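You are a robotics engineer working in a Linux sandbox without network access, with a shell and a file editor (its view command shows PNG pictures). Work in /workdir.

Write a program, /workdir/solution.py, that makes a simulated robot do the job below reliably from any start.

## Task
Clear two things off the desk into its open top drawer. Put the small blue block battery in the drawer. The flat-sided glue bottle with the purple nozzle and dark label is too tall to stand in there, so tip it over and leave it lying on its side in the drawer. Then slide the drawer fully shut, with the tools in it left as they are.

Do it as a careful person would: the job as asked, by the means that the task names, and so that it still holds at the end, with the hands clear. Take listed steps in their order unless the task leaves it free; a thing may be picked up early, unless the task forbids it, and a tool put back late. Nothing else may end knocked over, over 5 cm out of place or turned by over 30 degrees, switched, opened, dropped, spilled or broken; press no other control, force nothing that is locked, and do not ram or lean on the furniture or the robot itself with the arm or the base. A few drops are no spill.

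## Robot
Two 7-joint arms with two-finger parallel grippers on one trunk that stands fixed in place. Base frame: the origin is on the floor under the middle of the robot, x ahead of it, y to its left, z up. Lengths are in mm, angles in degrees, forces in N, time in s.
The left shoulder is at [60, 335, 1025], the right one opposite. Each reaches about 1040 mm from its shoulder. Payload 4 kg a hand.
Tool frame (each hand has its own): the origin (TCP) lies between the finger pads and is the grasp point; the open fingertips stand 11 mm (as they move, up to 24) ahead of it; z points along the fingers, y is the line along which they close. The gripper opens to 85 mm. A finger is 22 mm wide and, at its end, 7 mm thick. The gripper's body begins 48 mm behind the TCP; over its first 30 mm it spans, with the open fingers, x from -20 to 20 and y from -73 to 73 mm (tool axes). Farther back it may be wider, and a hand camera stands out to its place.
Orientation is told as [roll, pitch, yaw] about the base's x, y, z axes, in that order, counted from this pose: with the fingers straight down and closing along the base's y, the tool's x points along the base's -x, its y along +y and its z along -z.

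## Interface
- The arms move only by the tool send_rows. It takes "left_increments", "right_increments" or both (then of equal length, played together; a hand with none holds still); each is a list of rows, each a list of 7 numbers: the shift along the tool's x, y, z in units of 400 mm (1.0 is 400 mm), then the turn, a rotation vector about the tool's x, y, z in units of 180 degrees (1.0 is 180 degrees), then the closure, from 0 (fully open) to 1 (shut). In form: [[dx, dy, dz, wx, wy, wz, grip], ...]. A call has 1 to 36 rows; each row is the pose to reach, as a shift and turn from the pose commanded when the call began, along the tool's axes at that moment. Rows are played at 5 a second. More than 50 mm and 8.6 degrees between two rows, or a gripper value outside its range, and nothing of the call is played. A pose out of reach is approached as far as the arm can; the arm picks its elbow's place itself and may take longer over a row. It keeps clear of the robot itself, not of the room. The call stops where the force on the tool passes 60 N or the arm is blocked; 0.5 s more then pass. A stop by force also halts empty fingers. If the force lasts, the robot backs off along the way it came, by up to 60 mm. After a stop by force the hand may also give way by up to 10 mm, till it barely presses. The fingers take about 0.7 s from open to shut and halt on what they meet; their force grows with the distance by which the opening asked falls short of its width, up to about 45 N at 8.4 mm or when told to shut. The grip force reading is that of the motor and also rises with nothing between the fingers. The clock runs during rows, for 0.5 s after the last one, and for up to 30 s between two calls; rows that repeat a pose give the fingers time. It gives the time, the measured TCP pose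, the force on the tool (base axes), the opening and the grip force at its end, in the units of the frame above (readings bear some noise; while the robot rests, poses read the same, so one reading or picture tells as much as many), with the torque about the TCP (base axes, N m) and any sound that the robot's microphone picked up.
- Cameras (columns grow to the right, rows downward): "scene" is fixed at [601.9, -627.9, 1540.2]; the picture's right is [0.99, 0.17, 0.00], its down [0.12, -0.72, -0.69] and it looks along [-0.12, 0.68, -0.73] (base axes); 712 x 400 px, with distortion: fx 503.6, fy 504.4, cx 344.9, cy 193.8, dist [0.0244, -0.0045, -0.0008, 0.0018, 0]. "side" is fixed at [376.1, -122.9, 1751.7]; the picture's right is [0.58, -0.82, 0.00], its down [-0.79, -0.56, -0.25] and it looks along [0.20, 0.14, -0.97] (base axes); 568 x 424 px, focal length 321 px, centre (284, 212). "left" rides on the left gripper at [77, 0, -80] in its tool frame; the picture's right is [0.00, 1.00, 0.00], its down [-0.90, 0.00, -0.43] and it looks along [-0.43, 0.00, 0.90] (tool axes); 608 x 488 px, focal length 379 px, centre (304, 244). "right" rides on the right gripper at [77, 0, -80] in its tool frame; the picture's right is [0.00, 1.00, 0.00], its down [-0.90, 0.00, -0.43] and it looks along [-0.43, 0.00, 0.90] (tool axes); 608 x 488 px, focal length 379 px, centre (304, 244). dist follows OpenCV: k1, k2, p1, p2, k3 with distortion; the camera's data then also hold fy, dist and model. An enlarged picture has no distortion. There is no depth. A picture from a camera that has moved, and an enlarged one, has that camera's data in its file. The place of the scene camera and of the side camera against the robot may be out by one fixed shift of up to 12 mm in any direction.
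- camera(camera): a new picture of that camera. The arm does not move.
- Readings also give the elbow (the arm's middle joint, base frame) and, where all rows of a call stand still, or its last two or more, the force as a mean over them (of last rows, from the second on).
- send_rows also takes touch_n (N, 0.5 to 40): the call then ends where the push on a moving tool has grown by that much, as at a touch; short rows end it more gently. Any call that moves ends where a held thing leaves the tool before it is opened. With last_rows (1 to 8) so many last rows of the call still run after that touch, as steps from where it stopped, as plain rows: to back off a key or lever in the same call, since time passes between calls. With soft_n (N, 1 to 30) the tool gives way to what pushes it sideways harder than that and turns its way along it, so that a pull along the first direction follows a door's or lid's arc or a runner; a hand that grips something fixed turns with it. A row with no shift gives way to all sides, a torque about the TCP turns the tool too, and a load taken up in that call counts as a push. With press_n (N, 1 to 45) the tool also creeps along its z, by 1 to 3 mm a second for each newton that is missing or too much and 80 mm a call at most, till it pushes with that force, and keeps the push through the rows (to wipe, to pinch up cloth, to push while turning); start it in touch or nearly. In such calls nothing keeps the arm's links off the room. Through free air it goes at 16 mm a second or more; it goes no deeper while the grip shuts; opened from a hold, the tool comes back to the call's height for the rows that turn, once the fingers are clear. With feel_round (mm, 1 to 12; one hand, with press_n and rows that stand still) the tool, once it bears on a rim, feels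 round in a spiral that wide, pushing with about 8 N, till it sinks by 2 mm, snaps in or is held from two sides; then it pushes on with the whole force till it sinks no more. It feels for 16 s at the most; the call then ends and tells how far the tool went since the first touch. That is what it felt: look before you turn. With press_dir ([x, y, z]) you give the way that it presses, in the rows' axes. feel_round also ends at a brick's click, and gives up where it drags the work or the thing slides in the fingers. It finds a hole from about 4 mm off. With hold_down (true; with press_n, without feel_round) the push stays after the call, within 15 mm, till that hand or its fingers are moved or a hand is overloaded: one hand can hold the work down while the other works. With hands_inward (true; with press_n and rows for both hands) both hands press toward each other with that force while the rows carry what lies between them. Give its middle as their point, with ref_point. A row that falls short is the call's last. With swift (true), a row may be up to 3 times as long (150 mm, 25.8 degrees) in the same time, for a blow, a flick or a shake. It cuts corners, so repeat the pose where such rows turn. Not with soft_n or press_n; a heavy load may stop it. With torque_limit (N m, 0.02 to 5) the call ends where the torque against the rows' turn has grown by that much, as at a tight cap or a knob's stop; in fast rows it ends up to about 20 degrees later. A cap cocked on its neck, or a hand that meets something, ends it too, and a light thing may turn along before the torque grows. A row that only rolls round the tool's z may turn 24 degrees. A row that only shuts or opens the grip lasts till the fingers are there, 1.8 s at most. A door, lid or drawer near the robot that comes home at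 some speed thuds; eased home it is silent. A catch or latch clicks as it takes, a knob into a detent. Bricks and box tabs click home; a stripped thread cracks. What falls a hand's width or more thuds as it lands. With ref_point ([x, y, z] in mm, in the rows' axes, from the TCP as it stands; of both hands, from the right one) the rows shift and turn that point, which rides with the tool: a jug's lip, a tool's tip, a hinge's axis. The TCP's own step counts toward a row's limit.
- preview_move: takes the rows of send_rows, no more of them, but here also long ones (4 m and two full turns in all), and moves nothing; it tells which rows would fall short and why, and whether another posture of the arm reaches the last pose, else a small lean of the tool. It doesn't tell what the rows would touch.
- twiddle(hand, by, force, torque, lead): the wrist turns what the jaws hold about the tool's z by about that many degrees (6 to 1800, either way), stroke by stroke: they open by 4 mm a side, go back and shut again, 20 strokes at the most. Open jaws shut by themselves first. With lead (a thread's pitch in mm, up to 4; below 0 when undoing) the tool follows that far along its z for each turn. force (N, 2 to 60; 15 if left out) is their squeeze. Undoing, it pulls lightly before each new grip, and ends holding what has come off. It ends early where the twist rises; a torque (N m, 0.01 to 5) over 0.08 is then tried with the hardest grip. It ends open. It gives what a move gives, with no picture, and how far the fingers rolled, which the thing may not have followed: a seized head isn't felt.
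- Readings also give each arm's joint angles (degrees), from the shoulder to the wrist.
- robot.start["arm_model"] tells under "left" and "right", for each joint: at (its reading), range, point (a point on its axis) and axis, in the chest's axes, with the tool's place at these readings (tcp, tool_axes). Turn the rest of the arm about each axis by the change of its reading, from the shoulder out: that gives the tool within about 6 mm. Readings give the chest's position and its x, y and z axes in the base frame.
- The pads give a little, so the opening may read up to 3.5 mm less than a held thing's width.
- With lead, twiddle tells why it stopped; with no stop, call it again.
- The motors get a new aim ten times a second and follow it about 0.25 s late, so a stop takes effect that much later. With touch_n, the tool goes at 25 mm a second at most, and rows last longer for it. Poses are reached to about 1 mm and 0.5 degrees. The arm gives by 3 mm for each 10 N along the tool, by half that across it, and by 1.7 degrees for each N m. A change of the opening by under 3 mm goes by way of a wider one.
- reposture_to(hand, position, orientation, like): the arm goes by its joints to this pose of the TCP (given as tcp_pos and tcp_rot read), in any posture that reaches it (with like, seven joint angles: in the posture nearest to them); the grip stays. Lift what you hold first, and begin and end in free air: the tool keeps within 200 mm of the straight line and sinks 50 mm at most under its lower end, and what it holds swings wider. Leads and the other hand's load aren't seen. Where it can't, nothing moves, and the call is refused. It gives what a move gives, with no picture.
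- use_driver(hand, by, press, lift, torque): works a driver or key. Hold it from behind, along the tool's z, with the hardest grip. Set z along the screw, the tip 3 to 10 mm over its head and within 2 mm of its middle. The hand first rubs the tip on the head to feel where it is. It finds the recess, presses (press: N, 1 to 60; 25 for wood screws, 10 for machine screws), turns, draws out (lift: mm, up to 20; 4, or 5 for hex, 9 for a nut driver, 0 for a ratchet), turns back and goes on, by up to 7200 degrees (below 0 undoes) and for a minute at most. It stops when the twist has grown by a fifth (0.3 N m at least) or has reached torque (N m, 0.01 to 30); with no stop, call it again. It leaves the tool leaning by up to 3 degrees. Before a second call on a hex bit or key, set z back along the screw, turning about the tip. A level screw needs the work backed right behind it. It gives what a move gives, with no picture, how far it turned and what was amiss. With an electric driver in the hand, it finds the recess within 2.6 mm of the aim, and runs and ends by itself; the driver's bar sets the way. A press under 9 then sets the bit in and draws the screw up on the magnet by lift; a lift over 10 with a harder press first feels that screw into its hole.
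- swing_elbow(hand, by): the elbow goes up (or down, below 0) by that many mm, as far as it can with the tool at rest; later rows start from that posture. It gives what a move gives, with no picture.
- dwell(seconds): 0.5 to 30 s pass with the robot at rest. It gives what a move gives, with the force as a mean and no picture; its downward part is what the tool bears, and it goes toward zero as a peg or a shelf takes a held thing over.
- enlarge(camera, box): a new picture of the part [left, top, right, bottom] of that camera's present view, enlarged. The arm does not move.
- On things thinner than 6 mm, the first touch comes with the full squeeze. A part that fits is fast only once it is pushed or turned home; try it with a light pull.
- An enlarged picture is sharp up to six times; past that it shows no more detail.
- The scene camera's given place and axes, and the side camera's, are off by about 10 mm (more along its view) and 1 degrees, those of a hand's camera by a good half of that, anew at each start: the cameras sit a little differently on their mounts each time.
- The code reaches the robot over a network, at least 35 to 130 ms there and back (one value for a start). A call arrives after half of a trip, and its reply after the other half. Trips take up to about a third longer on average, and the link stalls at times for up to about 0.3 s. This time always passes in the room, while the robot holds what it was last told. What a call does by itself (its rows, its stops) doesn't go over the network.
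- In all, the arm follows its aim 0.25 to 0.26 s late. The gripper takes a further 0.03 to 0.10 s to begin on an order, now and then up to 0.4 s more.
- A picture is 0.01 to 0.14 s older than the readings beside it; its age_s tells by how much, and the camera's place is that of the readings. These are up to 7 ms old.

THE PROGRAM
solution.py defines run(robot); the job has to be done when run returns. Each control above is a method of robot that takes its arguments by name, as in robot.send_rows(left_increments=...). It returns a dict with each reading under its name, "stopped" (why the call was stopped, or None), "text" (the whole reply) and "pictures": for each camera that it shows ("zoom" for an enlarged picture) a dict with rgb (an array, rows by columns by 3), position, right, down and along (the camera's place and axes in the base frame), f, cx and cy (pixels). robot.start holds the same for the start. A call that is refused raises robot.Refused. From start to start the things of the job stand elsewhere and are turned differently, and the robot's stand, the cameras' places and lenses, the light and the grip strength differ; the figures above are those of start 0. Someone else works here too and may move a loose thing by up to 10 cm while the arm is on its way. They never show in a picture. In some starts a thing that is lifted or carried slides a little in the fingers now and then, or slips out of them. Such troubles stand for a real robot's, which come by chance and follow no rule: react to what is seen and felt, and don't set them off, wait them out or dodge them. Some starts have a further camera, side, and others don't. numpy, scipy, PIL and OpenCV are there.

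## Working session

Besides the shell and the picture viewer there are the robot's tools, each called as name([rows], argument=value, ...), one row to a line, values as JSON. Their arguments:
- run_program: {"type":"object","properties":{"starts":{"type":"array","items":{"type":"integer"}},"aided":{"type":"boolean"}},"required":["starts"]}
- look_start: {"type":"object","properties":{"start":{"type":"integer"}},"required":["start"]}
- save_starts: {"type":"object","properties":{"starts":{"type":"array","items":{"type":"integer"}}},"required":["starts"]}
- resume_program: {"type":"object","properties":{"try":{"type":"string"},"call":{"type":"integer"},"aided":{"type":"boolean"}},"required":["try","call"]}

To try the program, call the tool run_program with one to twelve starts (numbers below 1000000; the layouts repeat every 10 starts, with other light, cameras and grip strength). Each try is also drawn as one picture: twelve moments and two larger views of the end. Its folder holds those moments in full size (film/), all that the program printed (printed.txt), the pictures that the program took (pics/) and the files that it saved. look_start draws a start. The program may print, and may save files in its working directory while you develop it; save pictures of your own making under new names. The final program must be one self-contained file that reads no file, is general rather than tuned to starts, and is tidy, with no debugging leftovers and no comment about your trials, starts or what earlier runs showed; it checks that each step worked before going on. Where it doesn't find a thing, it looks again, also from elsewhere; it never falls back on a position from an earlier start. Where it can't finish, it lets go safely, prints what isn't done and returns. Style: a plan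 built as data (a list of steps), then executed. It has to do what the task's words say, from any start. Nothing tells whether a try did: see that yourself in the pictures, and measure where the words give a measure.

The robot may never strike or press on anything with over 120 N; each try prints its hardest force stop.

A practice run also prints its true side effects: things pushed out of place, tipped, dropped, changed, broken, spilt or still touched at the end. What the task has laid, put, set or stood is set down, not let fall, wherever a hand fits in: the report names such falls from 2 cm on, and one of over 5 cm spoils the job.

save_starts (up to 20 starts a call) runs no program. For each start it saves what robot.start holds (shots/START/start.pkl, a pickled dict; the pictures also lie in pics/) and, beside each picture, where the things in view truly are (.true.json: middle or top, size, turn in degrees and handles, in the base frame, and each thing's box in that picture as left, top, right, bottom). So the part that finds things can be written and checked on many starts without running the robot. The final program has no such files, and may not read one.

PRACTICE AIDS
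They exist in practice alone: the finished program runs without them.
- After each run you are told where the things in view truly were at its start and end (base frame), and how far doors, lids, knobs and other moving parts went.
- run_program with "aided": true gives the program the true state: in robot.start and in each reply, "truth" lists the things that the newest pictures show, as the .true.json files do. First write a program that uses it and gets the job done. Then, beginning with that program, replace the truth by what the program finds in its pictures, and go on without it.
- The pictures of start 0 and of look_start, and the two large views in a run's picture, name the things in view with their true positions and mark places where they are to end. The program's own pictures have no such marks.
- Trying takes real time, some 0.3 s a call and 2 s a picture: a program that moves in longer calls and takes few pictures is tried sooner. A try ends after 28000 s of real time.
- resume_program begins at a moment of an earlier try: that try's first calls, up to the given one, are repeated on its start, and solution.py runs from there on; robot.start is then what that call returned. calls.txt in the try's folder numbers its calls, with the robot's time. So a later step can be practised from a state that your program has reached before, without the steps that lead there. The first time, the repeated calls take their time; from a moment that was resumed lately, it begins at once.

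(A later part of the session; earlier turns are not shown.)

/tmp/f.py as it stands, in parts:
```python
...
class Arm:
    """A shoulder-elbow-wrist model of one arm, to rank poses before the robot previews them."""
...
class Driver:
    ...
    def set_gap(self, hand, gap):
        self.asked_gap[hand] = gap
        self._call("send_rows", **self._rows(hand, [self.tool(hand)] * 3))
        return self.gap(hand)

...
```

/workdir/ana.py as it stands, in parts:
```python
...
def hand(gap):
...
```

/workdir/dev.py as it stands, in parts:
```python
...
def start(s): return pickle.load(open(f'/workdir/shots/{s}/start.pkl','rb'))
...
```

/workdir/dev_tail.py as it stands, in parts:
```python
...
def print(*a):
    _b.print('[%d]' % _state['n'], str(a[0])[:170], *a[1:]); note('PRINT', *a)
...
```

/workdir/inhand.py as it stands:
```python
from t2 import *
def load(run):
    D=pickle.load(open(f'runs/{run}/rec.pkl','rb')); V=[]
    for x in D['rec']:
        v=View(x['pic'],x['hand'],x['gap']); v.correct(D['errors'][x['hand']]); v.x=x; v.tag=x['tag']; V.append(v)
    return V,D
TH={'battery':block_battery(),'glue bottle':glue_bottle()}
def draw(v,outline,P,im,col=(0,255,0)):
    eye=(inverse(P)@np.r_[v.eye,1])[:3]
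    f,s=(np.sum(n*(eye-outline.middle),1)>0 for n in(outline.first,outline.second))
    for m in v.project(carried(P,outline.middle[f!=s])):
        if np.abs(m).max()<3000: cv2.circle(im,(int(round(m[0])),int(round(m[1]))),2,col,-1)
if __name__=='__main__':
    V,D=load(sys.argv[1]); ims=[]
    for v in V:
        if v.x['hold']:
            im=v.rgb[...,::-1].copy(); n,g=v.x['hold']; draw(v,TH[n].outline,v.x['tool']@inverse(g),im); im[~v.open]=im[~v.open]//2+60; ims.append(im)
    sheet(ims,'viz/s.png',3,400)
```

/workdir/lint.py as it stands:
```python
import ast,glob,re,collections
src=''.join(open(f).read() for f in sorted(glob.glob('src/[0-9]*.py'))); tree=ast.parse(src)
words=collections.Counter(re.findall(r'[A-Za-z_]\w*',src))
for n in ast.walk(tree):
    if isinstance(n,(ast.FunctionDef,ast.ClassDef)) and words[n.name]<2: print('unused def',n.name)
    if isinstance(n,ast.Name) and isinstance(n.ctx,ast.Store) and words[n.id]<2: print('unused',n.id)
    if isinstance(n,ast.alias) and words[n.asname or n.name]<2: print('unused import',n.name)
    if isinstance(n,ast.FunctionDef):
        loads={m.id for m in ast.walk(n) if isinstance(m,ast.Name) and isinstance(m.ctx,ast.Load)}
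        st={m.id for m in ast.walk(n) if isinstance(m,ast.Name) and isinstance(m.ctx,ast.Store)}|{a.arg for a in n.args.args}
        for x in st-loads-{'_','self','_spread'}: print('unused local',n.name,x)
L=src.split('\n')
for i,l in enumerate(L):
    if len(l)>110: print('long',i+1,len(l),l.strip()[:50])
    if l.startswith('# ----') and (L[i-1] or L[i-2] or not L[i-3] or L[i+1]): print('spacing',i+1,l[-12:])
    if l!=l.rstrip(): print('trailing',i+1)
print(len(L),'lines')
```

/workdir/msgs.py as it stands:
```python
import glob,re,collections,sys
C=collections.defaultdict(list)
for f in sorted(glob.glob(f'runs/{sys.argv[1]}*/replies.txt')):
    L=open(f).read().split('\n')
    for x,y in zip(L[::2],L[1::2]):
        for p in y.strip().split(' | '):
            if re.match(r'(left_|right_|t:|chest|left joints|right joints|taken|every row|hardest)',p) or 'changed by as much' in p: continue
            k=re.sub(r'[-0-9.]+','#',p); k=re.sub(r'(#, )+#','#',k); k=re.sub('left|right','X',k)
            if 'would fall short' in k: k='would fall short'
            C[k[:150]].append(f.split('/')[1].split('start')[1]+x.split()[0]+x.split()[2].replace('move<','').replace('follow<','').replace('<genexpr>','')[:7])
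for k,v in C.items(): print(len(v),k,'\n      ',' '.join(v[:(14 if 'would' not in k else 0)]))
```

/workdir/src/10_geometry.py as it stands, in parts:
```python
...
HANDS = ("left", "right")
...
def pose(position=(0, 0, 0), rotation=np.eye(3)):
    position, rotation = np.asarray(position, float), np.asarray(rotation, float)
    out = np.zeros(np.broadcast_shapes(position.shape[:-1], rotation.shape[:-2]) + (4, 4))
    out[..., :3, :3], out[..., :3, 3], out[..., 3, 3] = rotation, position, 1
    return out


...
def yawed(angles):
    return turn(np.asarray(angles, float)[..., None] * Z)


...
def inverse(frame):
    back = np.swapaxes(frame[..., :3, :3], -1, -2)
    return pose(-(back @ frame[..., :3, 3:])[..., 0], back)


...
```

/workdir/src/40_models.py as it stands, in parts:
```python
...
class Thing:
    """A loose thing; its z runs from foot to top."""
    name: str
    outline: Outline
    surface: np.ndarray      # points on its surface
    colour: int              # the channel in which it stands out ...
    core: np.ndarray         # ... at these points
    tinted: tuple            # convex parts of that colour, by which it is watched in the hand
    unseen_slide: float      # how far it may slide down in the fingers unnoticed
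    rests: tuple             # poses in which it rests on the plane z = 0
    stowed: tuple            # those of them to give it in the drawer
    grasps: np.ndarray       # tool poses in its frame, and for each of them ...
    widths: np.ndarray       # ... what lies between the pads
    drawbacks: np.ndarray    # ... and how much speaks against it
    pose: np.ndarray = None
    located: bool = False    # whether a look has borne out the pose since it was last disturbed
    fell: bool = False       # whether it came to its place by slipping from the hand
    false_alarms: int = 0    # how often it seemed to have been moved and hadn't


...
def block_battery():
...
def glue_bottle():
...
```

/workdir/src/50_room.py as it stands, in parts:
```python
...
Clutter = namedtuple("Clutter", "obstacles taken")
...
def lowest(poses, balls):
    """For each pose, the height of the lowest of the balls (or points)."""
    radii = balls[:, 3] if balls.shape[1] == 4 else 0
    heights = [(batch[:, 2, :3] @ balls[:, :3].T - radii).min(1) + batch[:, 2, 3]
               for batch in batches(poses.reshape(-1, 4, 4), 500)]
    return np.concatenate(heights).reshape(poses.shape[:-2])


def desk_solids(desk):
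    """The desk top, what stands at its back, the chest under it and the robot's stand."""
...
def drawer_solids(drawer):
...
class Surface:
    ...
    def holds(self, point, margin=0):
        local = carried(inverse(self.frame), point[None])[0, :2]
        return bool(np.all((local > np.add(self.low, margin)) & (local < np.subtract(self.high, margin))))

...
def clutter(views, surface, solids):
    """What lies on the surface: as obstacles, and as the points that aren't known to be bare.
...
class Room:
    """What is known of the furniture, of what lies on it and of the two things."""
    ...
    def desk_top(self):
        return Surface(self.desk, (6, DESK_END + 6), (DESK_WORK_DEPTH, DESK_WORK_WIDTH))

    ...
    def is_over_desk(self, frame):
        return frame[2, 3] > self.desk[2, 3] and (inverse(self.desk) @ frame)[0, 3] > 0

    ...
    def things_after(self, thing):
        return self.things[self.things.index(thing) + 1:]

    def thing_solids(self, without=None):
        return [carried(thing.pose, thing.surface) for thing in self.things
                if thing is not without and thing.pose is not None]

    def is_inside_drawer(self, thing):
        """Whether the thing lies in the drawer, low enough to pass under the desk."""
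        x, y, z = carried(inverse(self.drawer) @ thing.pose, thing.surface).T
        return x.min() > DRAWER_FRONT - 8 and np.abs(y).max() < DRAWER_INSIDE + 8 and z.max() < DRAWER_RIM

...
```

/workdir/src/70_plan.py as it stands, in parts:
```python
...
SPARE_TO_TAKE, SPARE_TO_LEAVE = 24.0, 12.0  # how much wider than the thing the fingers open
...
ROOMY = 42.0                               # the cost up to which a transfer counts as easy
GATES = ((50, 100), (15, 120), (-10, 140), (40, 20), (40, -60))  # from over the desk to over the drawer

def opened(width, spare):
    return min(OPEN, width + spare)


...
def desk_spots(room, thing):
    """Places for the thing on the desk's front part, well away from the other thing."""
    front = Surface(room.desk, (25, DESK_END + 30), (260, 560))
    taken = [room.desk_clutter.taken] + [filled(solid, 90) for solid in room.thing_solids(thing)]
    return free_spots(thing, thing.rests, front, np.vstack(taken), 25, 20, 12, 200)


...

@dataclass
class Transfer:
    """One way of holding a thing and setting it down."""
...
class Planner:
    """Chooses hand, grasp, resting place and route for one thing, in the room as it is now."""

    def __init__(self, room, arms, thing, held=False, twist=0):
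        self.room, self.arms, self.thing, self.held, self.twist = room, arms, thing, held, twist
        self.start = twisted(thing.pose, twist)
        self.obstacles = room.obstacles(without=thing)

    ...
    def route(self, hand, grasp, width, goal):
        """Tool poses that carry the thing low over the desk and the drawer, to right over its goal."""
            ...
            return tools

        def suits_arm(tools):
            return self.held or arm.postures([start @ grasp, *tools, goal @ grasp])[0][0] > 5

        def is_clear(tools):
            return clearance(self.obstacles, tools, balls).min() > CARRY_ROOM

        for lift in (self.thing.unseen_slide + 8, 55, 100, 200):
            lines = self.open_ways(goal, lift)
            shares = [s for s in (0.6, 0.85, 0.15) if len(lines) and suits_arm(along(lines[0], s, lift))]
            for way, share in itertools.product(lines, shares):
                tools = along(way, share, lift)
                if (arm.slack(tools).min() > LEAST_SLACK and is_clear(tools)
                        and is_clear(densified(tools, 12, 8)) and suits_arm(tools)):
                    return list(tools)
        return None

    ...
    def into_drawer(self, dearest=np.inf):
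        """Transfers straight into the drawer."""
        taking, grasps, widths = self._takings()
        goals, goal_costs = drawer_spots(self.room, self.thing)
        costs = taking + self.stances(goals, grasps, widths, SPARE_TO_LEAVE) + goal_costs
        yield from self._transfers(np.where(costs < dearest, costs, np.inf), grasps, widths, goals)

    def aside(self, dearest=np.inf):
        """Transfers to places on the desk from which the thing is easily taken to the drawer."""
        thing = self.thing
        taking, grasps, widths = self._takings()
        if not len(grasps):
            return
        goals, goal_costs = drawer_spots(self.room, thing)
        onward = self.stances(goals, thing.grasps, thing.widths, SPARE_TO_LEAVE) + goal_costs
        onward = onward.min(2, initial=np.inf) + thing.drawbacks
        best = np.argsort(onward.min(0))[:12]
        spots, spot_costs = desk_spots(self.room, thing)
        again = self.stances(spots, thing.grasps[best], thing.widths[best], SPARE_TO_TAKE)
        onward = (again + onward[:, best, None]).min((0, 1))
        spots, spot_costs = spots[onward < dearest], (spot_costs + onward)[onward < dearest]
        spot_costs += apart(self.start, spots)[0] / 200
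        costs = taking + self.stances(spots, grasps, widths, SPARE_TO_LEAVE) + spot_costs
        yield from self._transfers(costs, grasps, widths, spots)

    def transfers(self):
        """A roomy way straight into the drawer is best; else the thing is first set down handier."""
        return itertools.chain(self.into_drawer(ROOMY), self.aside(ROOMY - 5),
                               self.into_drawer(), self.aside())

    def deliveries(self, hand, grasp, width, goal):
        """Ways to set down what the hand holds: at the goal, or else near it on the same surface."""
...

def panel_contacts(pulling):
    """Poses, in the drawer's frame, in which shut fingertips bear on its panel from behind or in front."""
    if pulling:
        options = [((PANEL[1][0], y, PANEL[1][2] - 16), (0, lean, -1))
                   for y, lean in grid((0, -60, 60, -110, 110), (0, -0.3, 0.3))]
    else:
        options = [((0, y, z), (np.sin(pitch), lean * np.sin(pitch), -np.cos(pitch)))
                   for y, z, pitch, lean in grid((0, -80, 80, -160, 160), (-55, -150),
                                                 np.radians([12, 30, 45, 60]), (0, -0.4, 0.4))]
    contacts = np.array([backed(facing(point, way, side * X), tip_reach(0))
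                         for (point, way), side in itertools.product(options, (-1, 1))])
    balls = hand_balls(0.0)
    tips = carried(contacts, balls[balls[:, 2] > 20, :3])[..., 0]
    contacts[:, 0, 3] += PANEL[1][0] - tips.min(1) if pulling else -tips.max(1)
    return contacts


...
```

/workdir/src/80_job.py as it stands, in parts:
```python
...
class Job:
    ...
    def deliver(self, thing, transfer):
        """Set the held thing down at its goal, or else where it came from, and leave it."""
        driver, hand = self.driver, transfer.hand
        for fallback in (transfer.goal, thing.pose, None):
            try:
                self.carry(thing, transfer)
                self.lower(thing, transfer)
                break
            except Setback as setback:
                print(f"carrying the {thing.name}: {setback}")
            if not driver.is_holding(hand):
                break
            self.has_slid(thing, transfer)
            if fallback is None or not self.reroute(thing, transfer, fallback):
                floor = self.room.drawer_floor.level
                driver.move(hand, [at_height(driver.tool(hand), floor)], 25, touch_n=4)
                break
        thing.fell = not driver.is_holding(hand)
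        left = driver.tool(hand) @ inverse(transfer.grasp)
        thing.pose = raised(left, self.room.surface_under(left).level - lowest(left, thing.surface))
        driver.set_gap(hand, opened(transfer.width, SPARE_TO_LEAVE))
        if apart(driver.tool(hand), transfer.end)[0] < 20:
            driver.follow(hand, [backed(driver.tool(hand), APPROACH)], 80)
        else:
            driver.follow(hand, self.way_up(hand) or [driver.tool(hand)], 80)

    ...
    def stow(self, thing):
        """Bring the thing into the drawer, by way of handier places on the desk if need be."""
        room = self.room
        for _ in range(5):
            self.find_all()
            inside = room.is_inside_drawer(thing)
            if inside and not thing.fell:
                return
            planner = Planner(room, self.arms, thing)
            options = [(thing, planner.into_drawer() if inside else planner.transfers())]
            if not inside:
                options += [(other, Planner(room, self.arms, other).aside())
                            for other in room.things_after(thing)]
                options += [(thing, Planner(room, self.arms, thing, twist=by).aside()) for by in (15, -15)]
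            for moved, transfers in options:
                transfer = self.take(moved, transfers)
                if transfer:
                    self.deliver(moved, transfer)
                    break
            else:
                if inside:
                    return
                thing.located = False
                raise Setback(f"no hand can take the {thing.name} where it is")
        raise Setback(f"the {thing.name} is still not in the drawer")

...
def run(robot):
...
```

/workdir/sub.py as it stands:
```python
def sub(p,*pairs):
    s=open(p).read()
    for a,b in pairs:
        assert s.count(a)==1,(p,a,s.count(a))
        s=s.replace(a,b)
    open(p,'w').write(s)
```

```bash
cd /workdir && ls runs | tail -8 && python msgs.py 017 && cat runs/017_start53/log.txt | cut -c1-220 | grep -v reposture | head -120
```

```text
016_start38
016_start39
017_start40
017_start41
017_start42
017_start43
017_start52
017_start53
7 would fall short 
       
4 heard: thud 
       40[181]<slide< 42[170]<slide< 52[176]<slide< 53[103]carry<d
4 stopped in row # (X hand): the held thing X the tool; the commanded pose is now the measured one 
       41[77]carry<c 53[103]carry<d 53[133]carry<d 53[185]carry<d
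[0] desk True [ 676.3 -123.8  750. ] [ 420.3 -120.5  750. ] q 0.57
[31] doubts [3.4 3.3]
[31] desk False [ 691.  -119.6  750.8] [ 430.3 -119.4  750.8] q 0.66
[31] locate battery 8 0.53 [905.5 221.5 773.3] [ 0.  0. 10.] False
[31] locate glue bottle 8 0.59 [777.3 129.4 810.8] [ 0.  0. 10.] False
[44] slid drawer False 370.9
[61] widened 370.6 best bottle room 22.0
[69]   confirm battery seen 1.00 sight True fit 0.63 colour 1 [0.9 2.8]
[69]   confirm glue bottle seen 0.25 sight True fit 0.43 colour None [0.6 8.2]
[71]   confirm battery seen 1.00 sight True fit 0.67 colour 1 [1.  2.4]
[71]   confirm glue bottle seen 0.05 sight True fit 0.22 colour None [7.3 4.5]
[73]   confirm battery seen 1.00 sight True fit 0.87 colour 1 [1.1 2.3]
[73]   confirm glue bottle seen 0.00 sight True fit 0.00 colour None [4.2 3.1]
[75] took battery ('left w26 grasp [ 0. -6. 10.] [ 0.   0.5 -0.9] cam 0.5 goal [ 75. 450.  22.] [0. 0. 1.] lift 69', 26.4, 38.2)
[76]   slid False [0. 0. 0. 0. 0. 0.] gap 26.4
[77]   slid False [0. 0. 0. 0. 0. 0.] gap 26.4
[78] lowered [0.2 0.6 4.1]
[81] delivered battery fell False [766.6 331.  773.4] [-0.1 -0.  10. ]
[89] locate battery 2 0.69 [766.6 330.7 773.3] [ 0.  0. 10.] [  0.3 179.2]
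[95]   confirm battery seen 1.00 sight True fit 0.73 colour 1 [1.  1.3]
[95]   confirm glue bottle seen 0.69 sight True fit 0.63 colour 1 [1.2 0.8]
[97]   confirm battery seen 1.00 sight True fit 0.69 colour 1 [0.6 0.6]
[97]   confirm glue bottle seen 0.12 sight True fit 0.49 colour None [1.8 1.5]
[99]   confirm battery seen 1.00 sight True fit 0.88 colour 1 [0.6 0.8]
[99]   confirm glue bottle seen 0.00 sight True fit 0.00 colour None [4.2 3.1]
[101] took battery ('left w26 grasp [ 0.  6. 10.] [-0.  -0.5 -0.9] cam 0.5 goal [-155. -132. -134.] [0. 0. 1.] lift 233', 26.7, 37.9)
[102]   slid False [0. 0. 0. 0. 0. 0.] gap 26.7
[103] PRINT carrying the battery: the left hand was stopped on its way: stopped in row 9 (left hand): the held thing left the tool; the commanded pose is now the measured one
[107] delivered battery fell True [887.5 232.7 773.4] [ 0.1 -0.1 10. ]
[114] locate battery 2 0.73 [794.1 284.9 759.6] [9.6 2.9 0. ] [107.9 164.5]
[120] locate battery 4 0.67 [794.3 284.9 759.6] [-9.6 -2.9  0. ] [107.7  92.6]
[126]   confirm battery seen 1.00 sight True fit 0.65 colour 1 [0.3 0. ]
[126]   confirm glue bottle seen 0.36 sight True fit 0.46 colour 1 [1.3 8.1]
[128]   confirm battery seen 1.00 sight True fit 0.73 colour 1 [0.4 0.6]
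[128]   confirm glue bottle seen 0.25 sight True fit 0.66 colour None [0.7 0.7]
[130]   confirm battery seen 1.00 sight True fit 0.79 colour 1 [0.3 0.6]
[130]   confirm glue bottle seen 0.00 sight True fit 0.03 colour None [11.9  3.4]
[132] took battery ('left w26 grasp [ -0. -17.  12.] [ 0.   0.5 -0.9] cam -0.5 goal [-125. -132. -134.] [0. 0. 1.] lift 226', 26.2, 37.8)
[133] PRINT carrying the battery: the left hand was stopped on its way: stopped in row 13 (left hand): the held thing left the tool; the commanded pose is now the measured one
[137] delivered battery fell True [794.2 282.9 759.6] [-9.6 -2.9  0. ]
[144] locate battery 2 0.53 [941.8 354.8 759.6] [9.7 2.3 0. ] [164.2 179.9]
[150] locate battery 4 0.60 [941.3 355.2 759.6] [9.7 2.4 0. ] [163.8 179.9]
[156]   confirm battery seen 1.00 sight True fit 0.68 colour 1 [0.2 1.3]
[156]   confirm glue bottle seen 0.00 sight True fit 0.00 colour None [4.2 3.1]
[166] locate battery 2 0.56 [941.6 355.5 759.6] [-9.6 -2.8  0. ] [  0.5 177.4]
[172] locate battery 4 0.58 [941.4 355.2 759.6] [-9.6 -2.7  0. ] [  0.1 177.9]
[172] PRINT put the battery in the drawer: the battery seemed to have been moved
[178]   confirm battery seen 1.00 sight True fit 0.49 colour 1 [0.5 1.2]
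[178]   confirm glue bottle seen 0.00 sight True fit 0.00 colour None [4.2 3.1]
[180]   confirm battery seen 1.00 sight True fit 0.79 colour 1 [0.7 0.7]
[180]   confirm glue bottle seen 0.00 sight True fit 0.00 colour None [4.2 3.1]
[182]   confirm battery seen 1.00 sight True fit 0.59 colour 0.6734006734006733 [0.8 0.6]
[182]   confirm glue bottle seen 0.00 sight True fit 0.00 colour None [4.2 3.1]
[184] took battery ('left w26 grasp [ 0. 17. 12.] [ 0.  -0.5 -0.9] cam -0.5 goal [-125. -132. -134.] [0. 0. 1.] lift 226', 26.5, 38.3)
[185] PRINT carrying the battery: the left hand was stopped on its way: stopped in row 11 (left hand): the held thing left the tool; the commanded pose is now the measured one
[189] delivered battery fell True [941.  354.4 759.6] [-9.6 -2.7 -0. ]
[196] locate battery 2 0.61 [1038.5  385.6  759.6] [ 9.8 -2.1  0. ] [102.4 152. ]
[202] locate battery 4 0.62 [1038.5  385.7  759.6] [-9.8  2.2  0. ] [102.4  28.1]
[208]   confirm battery seen 1.00 sight True fit 0.65 colour 1 [0.5 0.4]
[208]   confirm glue bottle seen 0.00 sight True fit 0.00 colour None [4.2 3.1]
[210]   confirm battery seen 1.00 sight True fit 0.73 colour 1 [0.4 0.1]
[210]   confirm glue bottle seen 0.00 sight True fit 0.00 colour None [4.2 3.1]
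[212]   confirm battery seen 1.00 sight True fit 0.78 colour 1 [0.3 0. ]
[212]   confirm glue bottle seen 0.00 sight True fit 0.00 colour None [4.2 3.1]
[214] took battery ('left w26 grasp [ 0. 17. 12.] [ 0.  -0.5 -0.9] cam -0.5 goal [-155. -142. -134.] [0. 0. 1.] lift 126', 26.5, 38.0)
[215]   slid False [0. 0. 0. 0. 0. 0.] gap 26.5
[217]   slid False [0. 0. 0. 0. 0. 0.] gap 26.5
[218]   slid False [0. 0. 0. 0. 0. 0.] gap 26.5
[219] lowered [-0.3  0.1  2.5]
[222] delivered battery fell False [ 536.  -261.5  617.3] [-0.  0. 10.]
[232] locate battery 2 0.56 [ 536.  -260.8  617.3] [ 0.  0. 10.] [  0.8 179.1]
[238]   confirm glue bottle seen 0.82 sight True fit 0.67 colour 1 [2.3 0.9]
[240]   confirm glue bottle seen 0.84 sight True fit 0.70 colour None [2.6 0.3]
[242]   confirm glue bottle seen 0.78 sight True fit 0.72 colour None [2.4 0.2]
[244] took glue bottle ('right w66 grasp [  0.   4. -11.] [-0.  -1.  -0.1] cam 1.0 goal [ -95.   94. -135.] [ 0.2 -1.   0. ] lift 69', 65.0, 38.2)
[246]   slid False [ 0.  -0.8 -0.3  0.   0.1 -0. ] gap 65.0
[248]   slid False [-0.1  0.4 -0.8  1.9 -0.4 -0. ] gap 65.0
[250]   slid False [-0.1  0.5 -1.   2.7 -0.5 -0. ] gap 65.0
[251] lowered [ 0.2 -0.1  0.1]
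[254] delivered glue bottle fell False [596.5 -25.4 616.1] [ 2.  -9.8  0.1]
[262] locate glue bottle 2 0.63 [596.1 -22.6 615.8] [ 2.  -9.8  0. ] [2.8 0.5]
[275] slid drawer False 50.8
[289] slid drawer True 0.8
[292] PRINT Done.
[292] cpu 219 t 708.1
```

View /workdir/runs/017_start41/film.png

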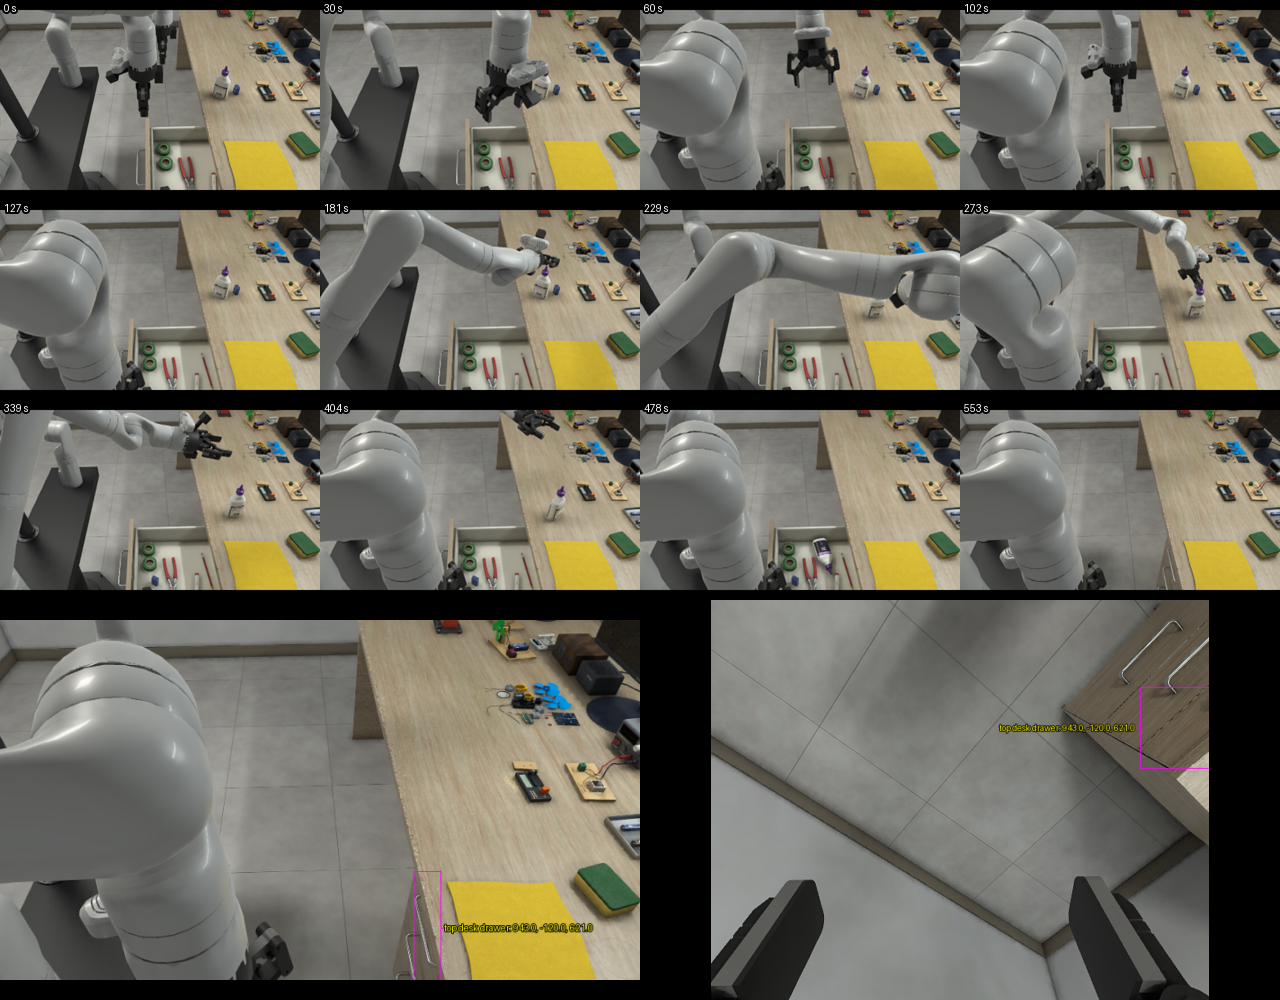

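```bash
cd /workdir && grep -h "took" runs/01[267]_*/log.txt /dev/null -H | sed -e 's/runs\///; s/\/log.txt//' | awk '{print}' | sed -e 's/grasp.*cam/cam/' | cut -c1-150; cat dev.py | head -60; cat t15.py
```

```text
012_start13:[70] took battery ('left w26 cam 0.5 goal [100. 450.  22.] [0. 0. 1.] lift 53', 26.2, 33.5)
012_start13:[98] took battery ('left w26 cam 0.5 goal [-157. -132. -134.] [0. 0. 1.] lift 233', 26.3, 33.7)
012_start13:[137] took glue bottle ('left w66 cam 1.0 goal [ -81.   66. -135.] [-0.7  0.7  0. ] lift 69', 65.2, 34.0)
012_start16:[76] took battery ('left w18 cam 0.5 goal [-223.  -42. -133.] [0. 0. 1.] lift 233', 17.6, 26.7)
012_start16:[110] took glue bottle ('left w66 cam -0.9 goal [ -77.   66. -135.] [-0.7  0.7  0. ] lift 71', 65.4, 27.2)
012_start17:[67] took battery ('left w26 cam 0.0 goal [-224.  -42. -134.] [0. 0. 1.] lift 56', 26.3, 38.0)
012_start17:[97] took glue bottle ('left w66 cam -0.7 goal [ -66.   82. -135.] [-0.4 -0.9  0. ] lift 104', 64.6, 37.4)
012_start17:[123] took glue bottle ('left w66 cam 1.0 goal [ -82.   74. -135.] [-0.8  0.6  0. ] lift 48', 65.2, 37.5)
012_start19:[67] took battery ('right w18 cam 0.0 goal [-216.  -42. -134.] [0. 0. 1.] lift 54', 17.8, 30.5)
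012_start19:[100] took glue bottle ('right w66 cam 1.0 goal [ -88.   98. -135.] [-0. -1.  0.] lift 79', 65.3, 30.3)
016_start30:[77] took battery ('left w18 cam -0.0 goal [-213.  -52. -134.] [0. 0. 1.] lift 70', 17.5, 33.8)
016_start30:[107] took glue bottle ('left w42 cam 0.9 goal [125. 300.  60.] [0. 0. 1.] lift 85', 41.5, 34.2)
016_start30:[140] took glue bottle ('right w66 cam 1.0 goal [ -93.   94. -135.] [ 0.1 -1.   0. ] lift 69', 64.9, 33.9)
016_start31:[60] took battery None
016_start31:[72] took glue bottle ('right w66 cam 0.9 goal [100. 150.  60.] [0. 0. 1.] lift 81', 65.0, 38.6)
016_start31:[102] took battery ('left w26 cam -0.5 goal [-225.  -42. -133.] [0. 0. 1.] lift 70', 26.5, 38.9)
016_start31:[139] took glue bottle ('right w66 cam 1.0 goal [ -79.   74. -135.] [-0.8  0.6  0. ] lift 70', 65.4, 38.9)
016_start32:[60] took battery None
016_start32:[74] took glue bottle ('left w42 cam 0.9 goal [100. 475.  60.] [0. 0. 1.] lift 85', 41.5, 43.7)
016_start34:[74] took battery ('left w18 cam -0.5 goal [-224.  -32. -134.] [0. 0. 1.] lift 74', 17.7, 19.8)
016_start34:[133] took battery ('right w26 cam 0.9 goal [-224.  -32. -147.] [-1.  0.  0.] lift 68', 26.6, 19.9)
016_start34:[164] took battery ('right w26 cam -0.5 goal [-224.  -42. -134.] [0. 0. 1.] lift 64', 26.4, 19.5)
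016_start34:[195] took battery ('right w26 cam -0.9 goal [-224.  -32. -147.] [-0.5 -0.9  0. ] lift 68', 26.3, 19.6)
016_start34:[224] took glue bottle ('left w66 cam 1.0 goal [ -78.   70. -135.] [-0.7  0.7  0. ] lift 71', 65.5, 20.4)
016_start35:[65] took battery ('left w26 cam 0.3 goal [-144. -132. -134.] [0. 0. 1.] lift 70', 26.1, 27.0)
016_start35:[96] took battery ('left w18 cam -0.3 goal [-214.  -52. -134.] [0. 0. 1.] lift 70', 17.4, 26.8)
016_start35:[123] took glue bottle ('left w42 cam 0.9 goal [150. 150.  60.] [0. 0. 1.] lift 84', 41.4, 27.1)
016_start35:[153] took glue bottle ('right w66 cam 0.9 goal [ -98.   98. -135.] [ 0.2 -1.   0. ] lift 69', 65.4, 26.6)
016_start36:[75] took battery ('left w18 cam -0.0 goal [-173.  118. -133.] [0. 0. 1.] lift 234', 17.6, 29.5)
016_start36:[103] took glue bottle ('left w66 cam 0.9 goal [ -77.   62. -135.] [-0.7  0.7  0. ] lift 69', 65.4, 29.8)
016_start37:[67] took battery ('left w26 cam -0.0 goal [-214.  -52. -133.] [0. 0. 1.] lift 69', 26.4, 43.2)
016_start37:[99] took glue bottle ('left w66 cam -0.9 goal [ -78.   78. -135.] [-0.3 -1.   0. ] lift 79', 65.0, 42.3)
016_start38:[69] took battery ('left w26 cam -0.3 goal [-164.  118. -134.] [0. 0. 1.] lift 70', 26.1, 26.6)
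016_start38:[98] took glue bottle ('right w66 cam 0.9 goal [ -70.   18. -135.] [-0.4 -0.9  0. ] lift 70', 65.2, 27.1)
016_start39:[70] took battery ('right w18 cam 0.0 goal [-216.  -42. -134.] [0. 0. 1.] lift 71', 17.6, 29.2)
016_start39:[97] took glue bottle ('right w66 cam 0.9 goal [ -96.   94. -135.] [ 0.2 -1.   0. ] lift 71', 65.2, 29.9)
017_start40:[73] took battery ('left w18 cam -0.0 goal [-214.  -42. -134.] [0. 0. 1.] lift 70', 17.5, 36.3)
017_start40:[103] took glue bottle ('left w42 cam 0.9 goal [125. 300.  60.] [0. 0. 1.] lift 84', 41.6, 36.3)
017_start40:[133] took glue bottle ('right w66 cam 1.0 goal [ -90.   86. -135.] [-0. -1.  0.] lift 69', 65.0, 35.7)
017_start41:[59] took battery None
017_start41:[71] took glue bottle ('right w66 cam 0.9 goal [100. 150.  60.] [0. 0. 1.] lift 79', 65.0, 22.0)
017_start41:[108] took battery ('left w26 cam 0.5 goal [-224.  -42. -134.] [0. 0. 1.] lift 68', 26.5, 22.0)
017_start41:[137] took glue bottle ('right w42 cam 1.0 goal [125. 175.  60.] [0. 0. 1.] lift 82', 41.2, 21.7)
017_start41:[167] took glue bottle ('left w66 cam 1.0 goal [ -94.   94. -135.] [ 0.2 -1.   0. ] lift 68', 65.1, 22.2)
017_start42:[60] took battery None
017_start42:[74] took glue bottle ('left w42 cam 0.9 goal [100. 475.  60.] [0. 0. 1.] lift 86', 41.7, 20.7)
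017_start42:[102] took battery ('left w18 cam -0.5 goal [-223.  -42. -134.] [0. 0. 1.] lift 72', 17.5, 20.3)
017_start42:[129] took glue bottle ('left w66 cam 1.0 goal [ -89.   90. -135.] [ 0.1 -1.   0. ] lift 70', 64.9, 21.2)
017_start43:[70] took battery ('left w26 cam 0.5 goal [ 75. 450.  22.] [0. 0. 1.] lift 69', 26.3, 33.7)
017_start43:[96] took battery ('left w26 cam 0.9 goal [ 75. 450.  22.] [0. 0. 1.] lift 65', 26.5, 33.9)
017_start43:[122] took battery ('left w18 cam 0.5 goal [-235.  -32. -134.] [0. 0. 1.] lift 233', 17.7, 33.7)
017_start43:[152] took glue bottle ('right w66 cam 1.0 goal [ -95.   94. -135.] [ 0.2 -1.   0. ] lift 69', 65.1, 33.8)
017_start52:[59] took battery None
017_start52:[73] took glue bottle ('left w42 cam 0.9 goal [100. 475.  60.] [0. 0. 1.] lift 85', 41.7, 33.0)
017_start52:[101] took battery ('left w18 cam 0.7 goal [-124. -132. -134.] [0. 0. 1.] lift 68', 17.7, 32.9)
017_start52:[131] took glue bottle ('left w66 cam 1.0 goal [ -78.   70. -135.] [-0.7  0.7  0. ] lift 70', 65.1, 33.2)
017_start53:[75] took battery ('left w26 cam 0.5 goal [ 75. 450.  22.] [0. 0. 1.] lift 69', 26.4, 38.2)
017_start53:[101] took battery ('left w26 cam 0.5 goal [-155. -132. -134.] [0. 0. 1.] lift 233', 26.7, 37.9)
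017_start53:[132] took battery ('left w26 cam -0.5 goal [-125. -132. -134.] [0. 0. 1.] lift 226', 26.2, 37.8)
017_start53:[184] took battery ('left w26 cam -0.5 goal [-125. -132. -134.] [0. 0. 1.] lift 226', 26.5, 38.3)
017_start53:[214] took battery ('left w26 cam -0.5 goal [-155. -142. -134.] [0. 0. 1.] lift 126', 26.5, 38.0)
017_start53:[244] took glue bottle ('right w66 cam 1.0 goal [ -95.   94. -135.] [ 0.2 -1.   0. ] lift 69', 65.0, 38.2)
import glob,pickle,json,time,sys,os
_src=''.join(open(f).read() for f in sorted(glob.glob('/workdir/src/[0-9]*.py')))
DEBUG=True
note=print
exec(compile(_src,'all','exec'))
np.set_printoptions(precision=1,suppress=True,linewidth=200)
def truth(s):
    T={}
    for f in glob.glob(f'/workdir/shots/{s%10}/pics/*.true.json'):
        for t in json.load(open(f))['things']: T[t['name']]=t
    f=T['top desk drawer floor']; F=pose(f['top'])@yawed(f['yaw']+90)
    out={'desk':F@pose((50,0,156)),'drawer':F@pose((-210,0,156))}
    for n,k in(('battery','block battery'),('bottle','glue bottle')): out[n]=pose(T[k]['centre'])@yawed(T[k]['yaw'])
    return out
def start(s): return pickle.load(open(f'/workdir/shots/{s}/start.pkl','rb'))
def startviews(s): return [View(p,c if c in HANDS else None) for c,p in start(s)['pictures'].items()]
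from inhand import *
def rebuild(run,upto=10**6):
    V,D=load(run); V=[v for v in V if v.x['n']<=upto]
    B,G=block_battery(),glue_bottle(); R=Room([B,G])
    surv=[v for v in V if v.x['desk'] is None]; later=[v for v in V if v.x['desk'] is not None]
    R.desk=later[0].x['desk']; B.pose,G.pose=later[0].x['poses']; R.drawer=later[0].x['drawer']
    R.desk_clutter=clutter(surv,R.desk_top,R.thing_solids())
    R.drawer=V[-1].x['drawer']
    dv=later[:4]
    R.drawer_clutter=clutter(dv,R.drawer_floor,desk_solids(R.desk)[:1]+drawer_solids(R.drawer))
    B.pose,G.pose=V[-1].x['poses']
    return R,{h:Arm(h,start(int(run.split('start')[1])%10)) for h in HANDS},B,G,V
def showmap(R,out='viz/m.png',extra=()):
    im=np.full(MAP_SIZE+(3,),255,np.uint8)
    for d,b,t in sorted(R.obstacles(),key=lambda o:o[2]):
        if t>1000: continue
        im[d==0]=cv2.applyColorMap(np.uint8([[np.clip((t-580)/300*255,0,255)]]),cv2.COLORMAP_JET)[0,0]
    for pts in (R.desk_clutter.taken,R.drawer_clutter.taken):
        c=map_cells(pts); f=im.reshape(-1,3); f[c]=f[c]*0.6
    for pts in extra: im.reshape(-1,3)[map_cells(pts)]=0
    cv2.imwrite(out,cv2.resize(im[150:650,250:850][::-1,::-1],None,fx=1.6,fy=1.6,interpolation=cv2.INTER_NEAREST))
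if __name__=='__main__':
    R,arms,B,G,V=rebuild('009_start13'); showmap(R)
    P=Planner(R,arms,G); c,g,w=P._takings(); print(len(g),np.sort(c.ravel())[:10])
    goals,gc=drawer_spots(R,G); print(len(goals),gc.min())
    for name,gen in(('in',P.into_drawer()),('aside',P.aside())):
        t0=time.time(); print(name,next(gen,None) is not None,time.time()-t0)
```

```bash
cd /workdir && cp -r src src_v3 && nproc && free -g && cat > t30.py <<'EOF'
from t15 import *
import multiprocessing as mp
RUNS=['017_start40','017_start41','017_start42','017_start43','016_start34','016_start35','016_start36','016_start37','016_start38','016_start39','017_start52','017_start53']
def room_of(run):
    import os
    f=f'viz/room_{run}.pkl'
    B,G=block_battery(),glue_bottle(); R=Room([B,G])
    if not os.path.exists(f):
        V,D=load(run)
        surv=[v for v in V if v.x['desk'] is None]; later=[v for v in V if v.x['desk'] is not None]
        R.desk=later[0].x['desk']; B.pose,G.pose=later[0].x['poses']; R.drawer=later[0].x['drawer']
        dc=clutter(surv,R.desk_top,R.thing_solids())
        R.drawer=later[5].x['drawer']
        wc=clutter(later[:4],R.drawer_floor,desk_solids(R.desk)[:1]+drawer_solids(R.drawer))
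        pickle.dump((R.desk,R.drawer,B.pose,G.pose,tuple(dc),tuple(wc)),open(f,'wb'))
    R.desk,R.drawer,B.pose,G.pose,dc,wc=pickle.load(open(f,'rb'))
    R.desk_clutter,R.drawer_clutter=Clutter(*dc),Clutter(*wc)
    return R,{h:Arm(h,start(int(run.split('start')[1])%10)) for h in HANDS},B,G
def old_options(room,arms,thing):
    options = [(thing, Planner(room, arms, thing).transfers())]
    options += [(other, Planner(room, arms, other).aside()) for other in room.things_after(thing)]
    options += [(thing, Planner(room, arms, thing, twist=by).aside()) for by in (15, -15)]
    return options
def simulate(R,arms,B,G):
    out=[]; D=inverse(R.desk)
    out.append('B%s G%s:'%(np.round((D@B.pose)[:2,3]),np.round((D@G.pose)[:2,3])))
    for thing in (B,G):
        for k in range(6):
            if R.is_inside_drawer(thing): break
            t0=time.process_time()
            for moved,ts in globals().get('prospects',old_options)(R,arms,thing):
                t=next(ts,None)
                if t: break
            else:
                out.append('FAIL'); return ' '.join(out)
            lift=lowest((t.route[0]@inverse(t.grasp))[None],moved.surface)[0]-R.desk[2,3]
            g=(D@t.goal)[:2,3]
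            out.append('%s%s>%s^%.0f(%.0fs)'%(moved.name[0].upper(),t.hand[0],'in' if g[0]<0 else '%.0f,%.0f'%tuple(g),lift,time.process_time()-t0))
            moved.pose=t.goal; moved.set_aside=getattr(moved,'set_aside',0)+1
        else: out.append('LOOP'); break
    return ' '.join(out)
def one(run): return run+' '+simulate(*room_of(run))
def rnd(seed):
    rng=np.random.default_rng(seed); run=RUNS[seed%len(RUNS)]
    R,arms,B,G=room_of(run)
    while True:
        b=np.array([rng.uniform(700,910),rng.uniform(120,300)]); g=np.array([rng.uniform(740,890),rng.uniform(120,300)])
        fb=pose((*b,R.desk[2,3]))@yawed(rng.uniform(0,360))@B.rests[0]; fg=pose((*g,R.desk[2,3]))@yawed(rng.uniform(0,360))@G.rests[0]
        if np.linalg.norm(b-g)>80 and R.desk_top.holds(fb[:3,3],25) and R.desk_top.holds(fg[:3,3],45): break
    B.pose,G.pose=fb,fg
    return '%d %s '%(seed,run[-2:])+simulate(R,arms,B,G)
if __name__=='__main__':
    cv2.setNumThreads(1)
    with mp.get_context('spawn').Pool(int(os.environ.get('J',4))) as p:
        for r in (p.imap(one,RUNS) if len(sys.argv)<2 else p.imap(rnd,range(int(sys.argv[1]),int(sys.argv[2])))): print(r,flush=True)
EOF
OMP_NUM_THREADS=1 OPENBLAS_NUM_THREADS=1 timeout 560 python t30.py
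```

```text
2
               total        used        free      shared  buff/cache   available
Mem:               3           0           3           0           0           3
Swap:              0           0           0
017_start40 B[ 11. 336.] G[171. 419.]: Bl>in^36(11s) Gl>125,300^20(14s) Gr>in^20(7s)
017_start41 B[173. 324.] G[ 93. 307.]: Gr>100,150^20(25s) Bl>in^36(8s) Gr>in^20(8s)
017_start42 B[206. 317.] G[184. 405.]: Gl>100,475^20(24s) Bl>in^36(7s) Gl>in^20(7s)
017_start43 B[213. 342.] G[ 85. 250.]: Bl>75,450^36(85s) Bl>in^200(34s) Gr>in^20(7s)
016_start34 B[217. 447.] G[ 50. 535.]: Bl>in^36(8s) Gl>in^20(7s)
016_start35 B[138. 262.] G[173. 410.]: Bl>in^36(8s) Gl>150,150^20(15s) Gr>in^20(7s)
016_start36 B[ 83. 294.] G[ 80. 156.]: Bl>in^200(9s) Gl>in^20(7s)
016_start37 B[194. 373.] G[ 45. 172.]: Bl>in^36(10s) Gl>in^20(8s)
016_start38 B[ 28. 210.] G[109. 270.]: Bl>in^36(9s) Gr>in^20(7s)
016_start39 B[ 19. 114.] G[208. 365.]: Br>in^36(9s) Gr>in^20(8s)
017_start52 B[205. 316.] G[184. 404.]: Gl>100,475^20(22s) Bl>in^36(8s) Gl>in^20(8s)
017_start53 B[214. 341.] G[ 86. 249.]: Bl>75,450^36(86s) Bl>in^200(24s) Gr>in^20(7s)
```

```bash
cd /workdir && cat sub.py && cat > e30.py <<'EOF'
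from sub import sub
sub('src/70_plan.py',
('''GATES = (''','''LOW_LIFT, HIGH_LIFTS = 60.0, (100.0, 200.0)  # how far over the desk a thing may be carried
GATES = ('''),
('''@dataclass
class Transfer:''','''def hinders(room, first, second, reach):
    """Whether a thing at the second pose stands within reach of the way from the first to the drawer."""
    first, second = np.broadcast_arrays(first[..., :2, 3], second[..., :2, 3])
    way = np.linspace(first, (room.desk @ (*GATES[0], 0, 1))[:2], 30)
    return np.linalg.norm(way - second, axis=-1).min(0) < reach


@dataclass
class Transfer:'''),
('''    def __init__(self, room, arms, thing, held=False, twist=0):
        self.room, self.arms, self.thing, self.held, self.twist = room, arms, thing, held, twist
''','''    def __init__(self, room, arms, thing, low=False, held=False, twist=0):
        self.room, self.arms, self.thing = room, arms, thing
        self.low, self.held, self.twist = low, held, twist
'''),
('''        for lift in (self.thing.unseen_slide + 8, 55, 100, 200):
''','''        for lift in (self.thing.unseen_slide + 8, LOW_LIFT, *(() if self.low else HIGH_LIFTS)):
'''),
('''        spots, spot_costs = desk_spots(self.room, thing)
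        again =''','''        spots, spot_costs = desk_spots(self.room, thing)
        if self.low and all(self.room.is_over_desk(each.pose) for each in self.room.things):
            clear = ~hinders(self.room, *(spots if each is thing else each.pose for each in self.room.things), 140)
            spots, spot_costs = spots[clear], spot_costs[clear]
        again ='''),
('''    def transfers(self):
        """A roomy way straight into the drawer is best; else the thing is first set down handier."""
        return itertools.chain(self.into_drawer(ROOMY), self.aside(ROOMY - 5),
                               self.into_drawer(), self.aside())

''',''),
('''def panel_contacts(''','''def prospects(room, arms, thing):
    """What may bring the thing nearer to its place, safest first: (the thing to move, its transfers).

    A low and roomy way into the drawer is worth setting the thing or its neighbour down elsewhere first.
    """
    planner, others = partial(Planner, room, arms), room.things_after(thing)
    if room.is_inside_drawer(thing):
        yield thing, planner(thing).into_drawer()
        return
    yield thing, planner(thing, low=True).into_drawer(ROOMY)
    for other in others:
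        if other.set_aside < 2 and hinders(room, thing.pose, other.pose, 125):
            yield other, planner(other, low=True).aside()
    if thing.set_aside < 2:
        yield thing, planner(thing, low=True).aside(ROOMY - 5)
    yield thing, planner(thing).into_drawer()
    for moved in (thing, *others):
        yield moved, planner(moved).aside()
    for twist in (15, -15):
        yield thing, planner(thing, twist=twist).aside()


def panel_contacts('''))
sub('src/40_models.py',
('''    false_alarms: int = 0 ''','''    set_aside: int = 0       # how often it was set down on the desk
    false_alarms: int = 0 '''))
sub('src/80_job.py',
('''            planner = Planner(room, self.arms, thing)
            options = [(thing, planner.into_drawer() if inside else planner.transfers())]
            if not inside:
                options += [(other, Planner(room, self.arms, other).aside())
                            for other in room.things_after(thing)]
                options += [(thing, Planner(room, self.arms, thing, twist=by).aside()) for by in (15, -15)]
            for moved, transfers in options:
''','''            for moved, transfers in prospects(room, self.arms, thing):
'''),
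('''        driver.set_gap(hand, opened(transfer.width, SPARE_TO_LEAVE))
''','''        thing.set_aside += self.room.is_over_desk(left) and not thing.fell
        driver.set_gap(hand, opened(transfer.width, SPARE_TO_LEAVE))
'''))
EOF
python e30.py && J=2 OMP_NUM_THREADS=1 OPENBLAS_NUM_THREADS=1 timeout 560 python t30.py
```

```text
def sub(p,*pairs):
    s=open(p).read()
    for a,b in pairs:
        assert s.count(a)==1,(p,a,s.count(a))
        s=s.replace(a,b)
    open(p,'w').write(s)
017_start40 B[ 11. 336.] G[171. 419.]: Bl>in^36(10s) Gl>125,300^20(15s) Gr>in^20(6s)
017_start41 B[173. 324.] G[ 93. 307.]: Gl>100,500^20(16s) Bl>in^36(7s) Gl>in^20(8s)
017_start42 B[206. 317.] G[184. 405.]: Gl>100,475^20(17s) Bl>in^36(8s) Gl>in^20(7s)
017_start43 B[213. 342.] G[ 85. 250.]: Gl>75,450^20(45s) Bl>in^36(7s) Gl>in^20(7s)
016_start34 B[217. 447.] G[ 50. 535.]: Bl>in^36(8s) Gl>in^20(7s)
016_start35 B[138. 262.] G[173. 410.]: Bl>in^36(9s) Gl>150,150^20(16s) Gr>in^20(7s)
016_start36 B[ 83. 294.] G[ 80. 156.]: Gr>125,475^20(31s) Bl>in^36(8s) Gl>in^20(6s)
016_start37 B[194. 373.] G[ 45. 172.]: Bl>in^36(10s) Gl>in^20(8s)
016_start38 B[ 28. 210.] G[109. 270.]: Bl>in^36(11s) Gr>in^20(7s)
016_start39 B[ 19. 114.] G[208. 365.]: Br>in^36(9s) Gr>in^20(7s)
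017_start52 B[205. 316.] G[184. 404.]: Gl>100,475^20(18s) Bl>in^36(8s) Gl>in^20(7s)
017_start53 B[214. 341.] G[ 86. 249.]: Gl>100,500^20(48s) Bl>in^36(8s) Gl>in^20(7s)
```

```bash
cd /workdir && python lint.py; (J=2 OMP_NUM_THREADS=1 OPENBLAS_NUM_THREADS=1 timeout 3000 python t30.py 0 60 > o1.txt 2>&1; cat o1.txt)
```

```text
unused def run
long 1254 115 clear = ~hinders(self.room, *(spots if each is thi
1727 lines
Still running in the background as job /tmp/bash_jobs.1000/b0f20e817624 (pid 30371).
```

```bash
cd /workdir && cat o1.txt
```

```text
0 40 B[145. 337.] G[ 57. 292.]: Gl>100,500^20(65s) Bl>in^36(8s) Gl>in^20(7s)
1 41 B[183. 314.] G[132. 245.]: Gl>100,475^20(18s) Bl>in^36(7s) Gl>in^20(7s)
2 42 B[ 64. 294.] G[171. 257.]: Bl>in^36(10s) Gl>in^20(7s)
3 43 B[101. 346.] G[161. 413.]: Bl>in^36(9s) Gl>in^20(7s)
4 34 B[101. 383.] G[199. 307.]: Bl>in^36(9s) Gl>125,350^20(16s) Gl>in^20(7s)
5 35 B[229. 384.] G[177. 290.]: Gl>100,500^20(18s) Bl>in^36(8s) Gl>in^20(7s)
6 36 B[166. 283.] G[256. 144.]: Bl>in^36(10s) Gl>in^20(6s)
```

```bash
ps aux --sort=-%cpu | head -8 | cut -c1-200; free -m
```

```text
USER       PID %CPU %MEM    VSZ   RSS TTY      STAT START   TIME COMMAND
root         1  0.6  0.3  69016 14096 ?        S<Ll 15:47   2:28 /process_api --firecracker-init --addr 0.0.0.0:2024 --max-ws-buffer-size 32768 --block-local-connections --log-vsock-port 5002 --contro
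root     30283  0.4  0.0      0     0 ?        I    21:29   0:08 [kdamond.0]
root        48  0.3  0.0      0     0 ?        S    15:47   1:08 [kswapd0]
               total        used        free      shared  buff/cache   available
Mem:            3987         553        3280          13         386        3433
Swap:              0           0           0
```

```bash
cd /workdir && cat o1.txt; which py-spy; cat > t31.py <<'EOF'
from t30 import *
import t30
seed=int(sys.argv[1])
sim0=t30.simulate
def show(R,arms,B,G):
    D=inverse(R.desk); print(np.round((D@B.pose)[:2,3]),np.round((D@G.pose)[:2,3]), R.desk[:3,3]); 
    for k,(moved,ts) in enumerate(prospects(R,arms,B)):
        t0=time.process_time(); t=next(ts,None); print(k,moved.name,t and (t.hand,np.round((D@t.goal)[:3,3]),t.route[0][2,3]-750),round(time.process_time()-t0),flush=True)
        if t: break
    return ''
t30.simulate=show
t30.rnd(seed)
EOF
OMP_NUM_THREADS=1 timeout 500 python t31.py 7
```

```text
0 40 B[145. 337.] G[ 57. 292.]: Gl>100,500^20(65s) Bl>in^36(8s) Gl>in^20(7s)
1 41 B[183. 314.] G[132. 245.]: Gl>100,475^20(18s) Bl>in^36(7s) Gl>in^20(7s)
2 42 B[ 64. 294.] G[171. 257.]: Bl>in^36(10s) Gl>in^20(7s)
3 43 B[101. 346.] G[161. 413.]: Bl>in^36(9s) Gl>in^20(7s)
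4 34 B[101. 383.] G[199. 307.]: Bl>in^36(9s) Gl>125,350^20(16s) Gl>in^20(7s)
5 35 B[229. 384.] G[177. 290.]: Gl>100,500^20(18s) Bl>in^36(8s) Gl>in^20(7s)
6 36 B[166. 283.] G[256. 144.]: Bl>in^36(10s) Gl>in^20(6s)which: no py-spy in (/usr/local/sbin:/usr/local/bin:/usr/sbin:/usr/bin:/sbin:/bin)
```

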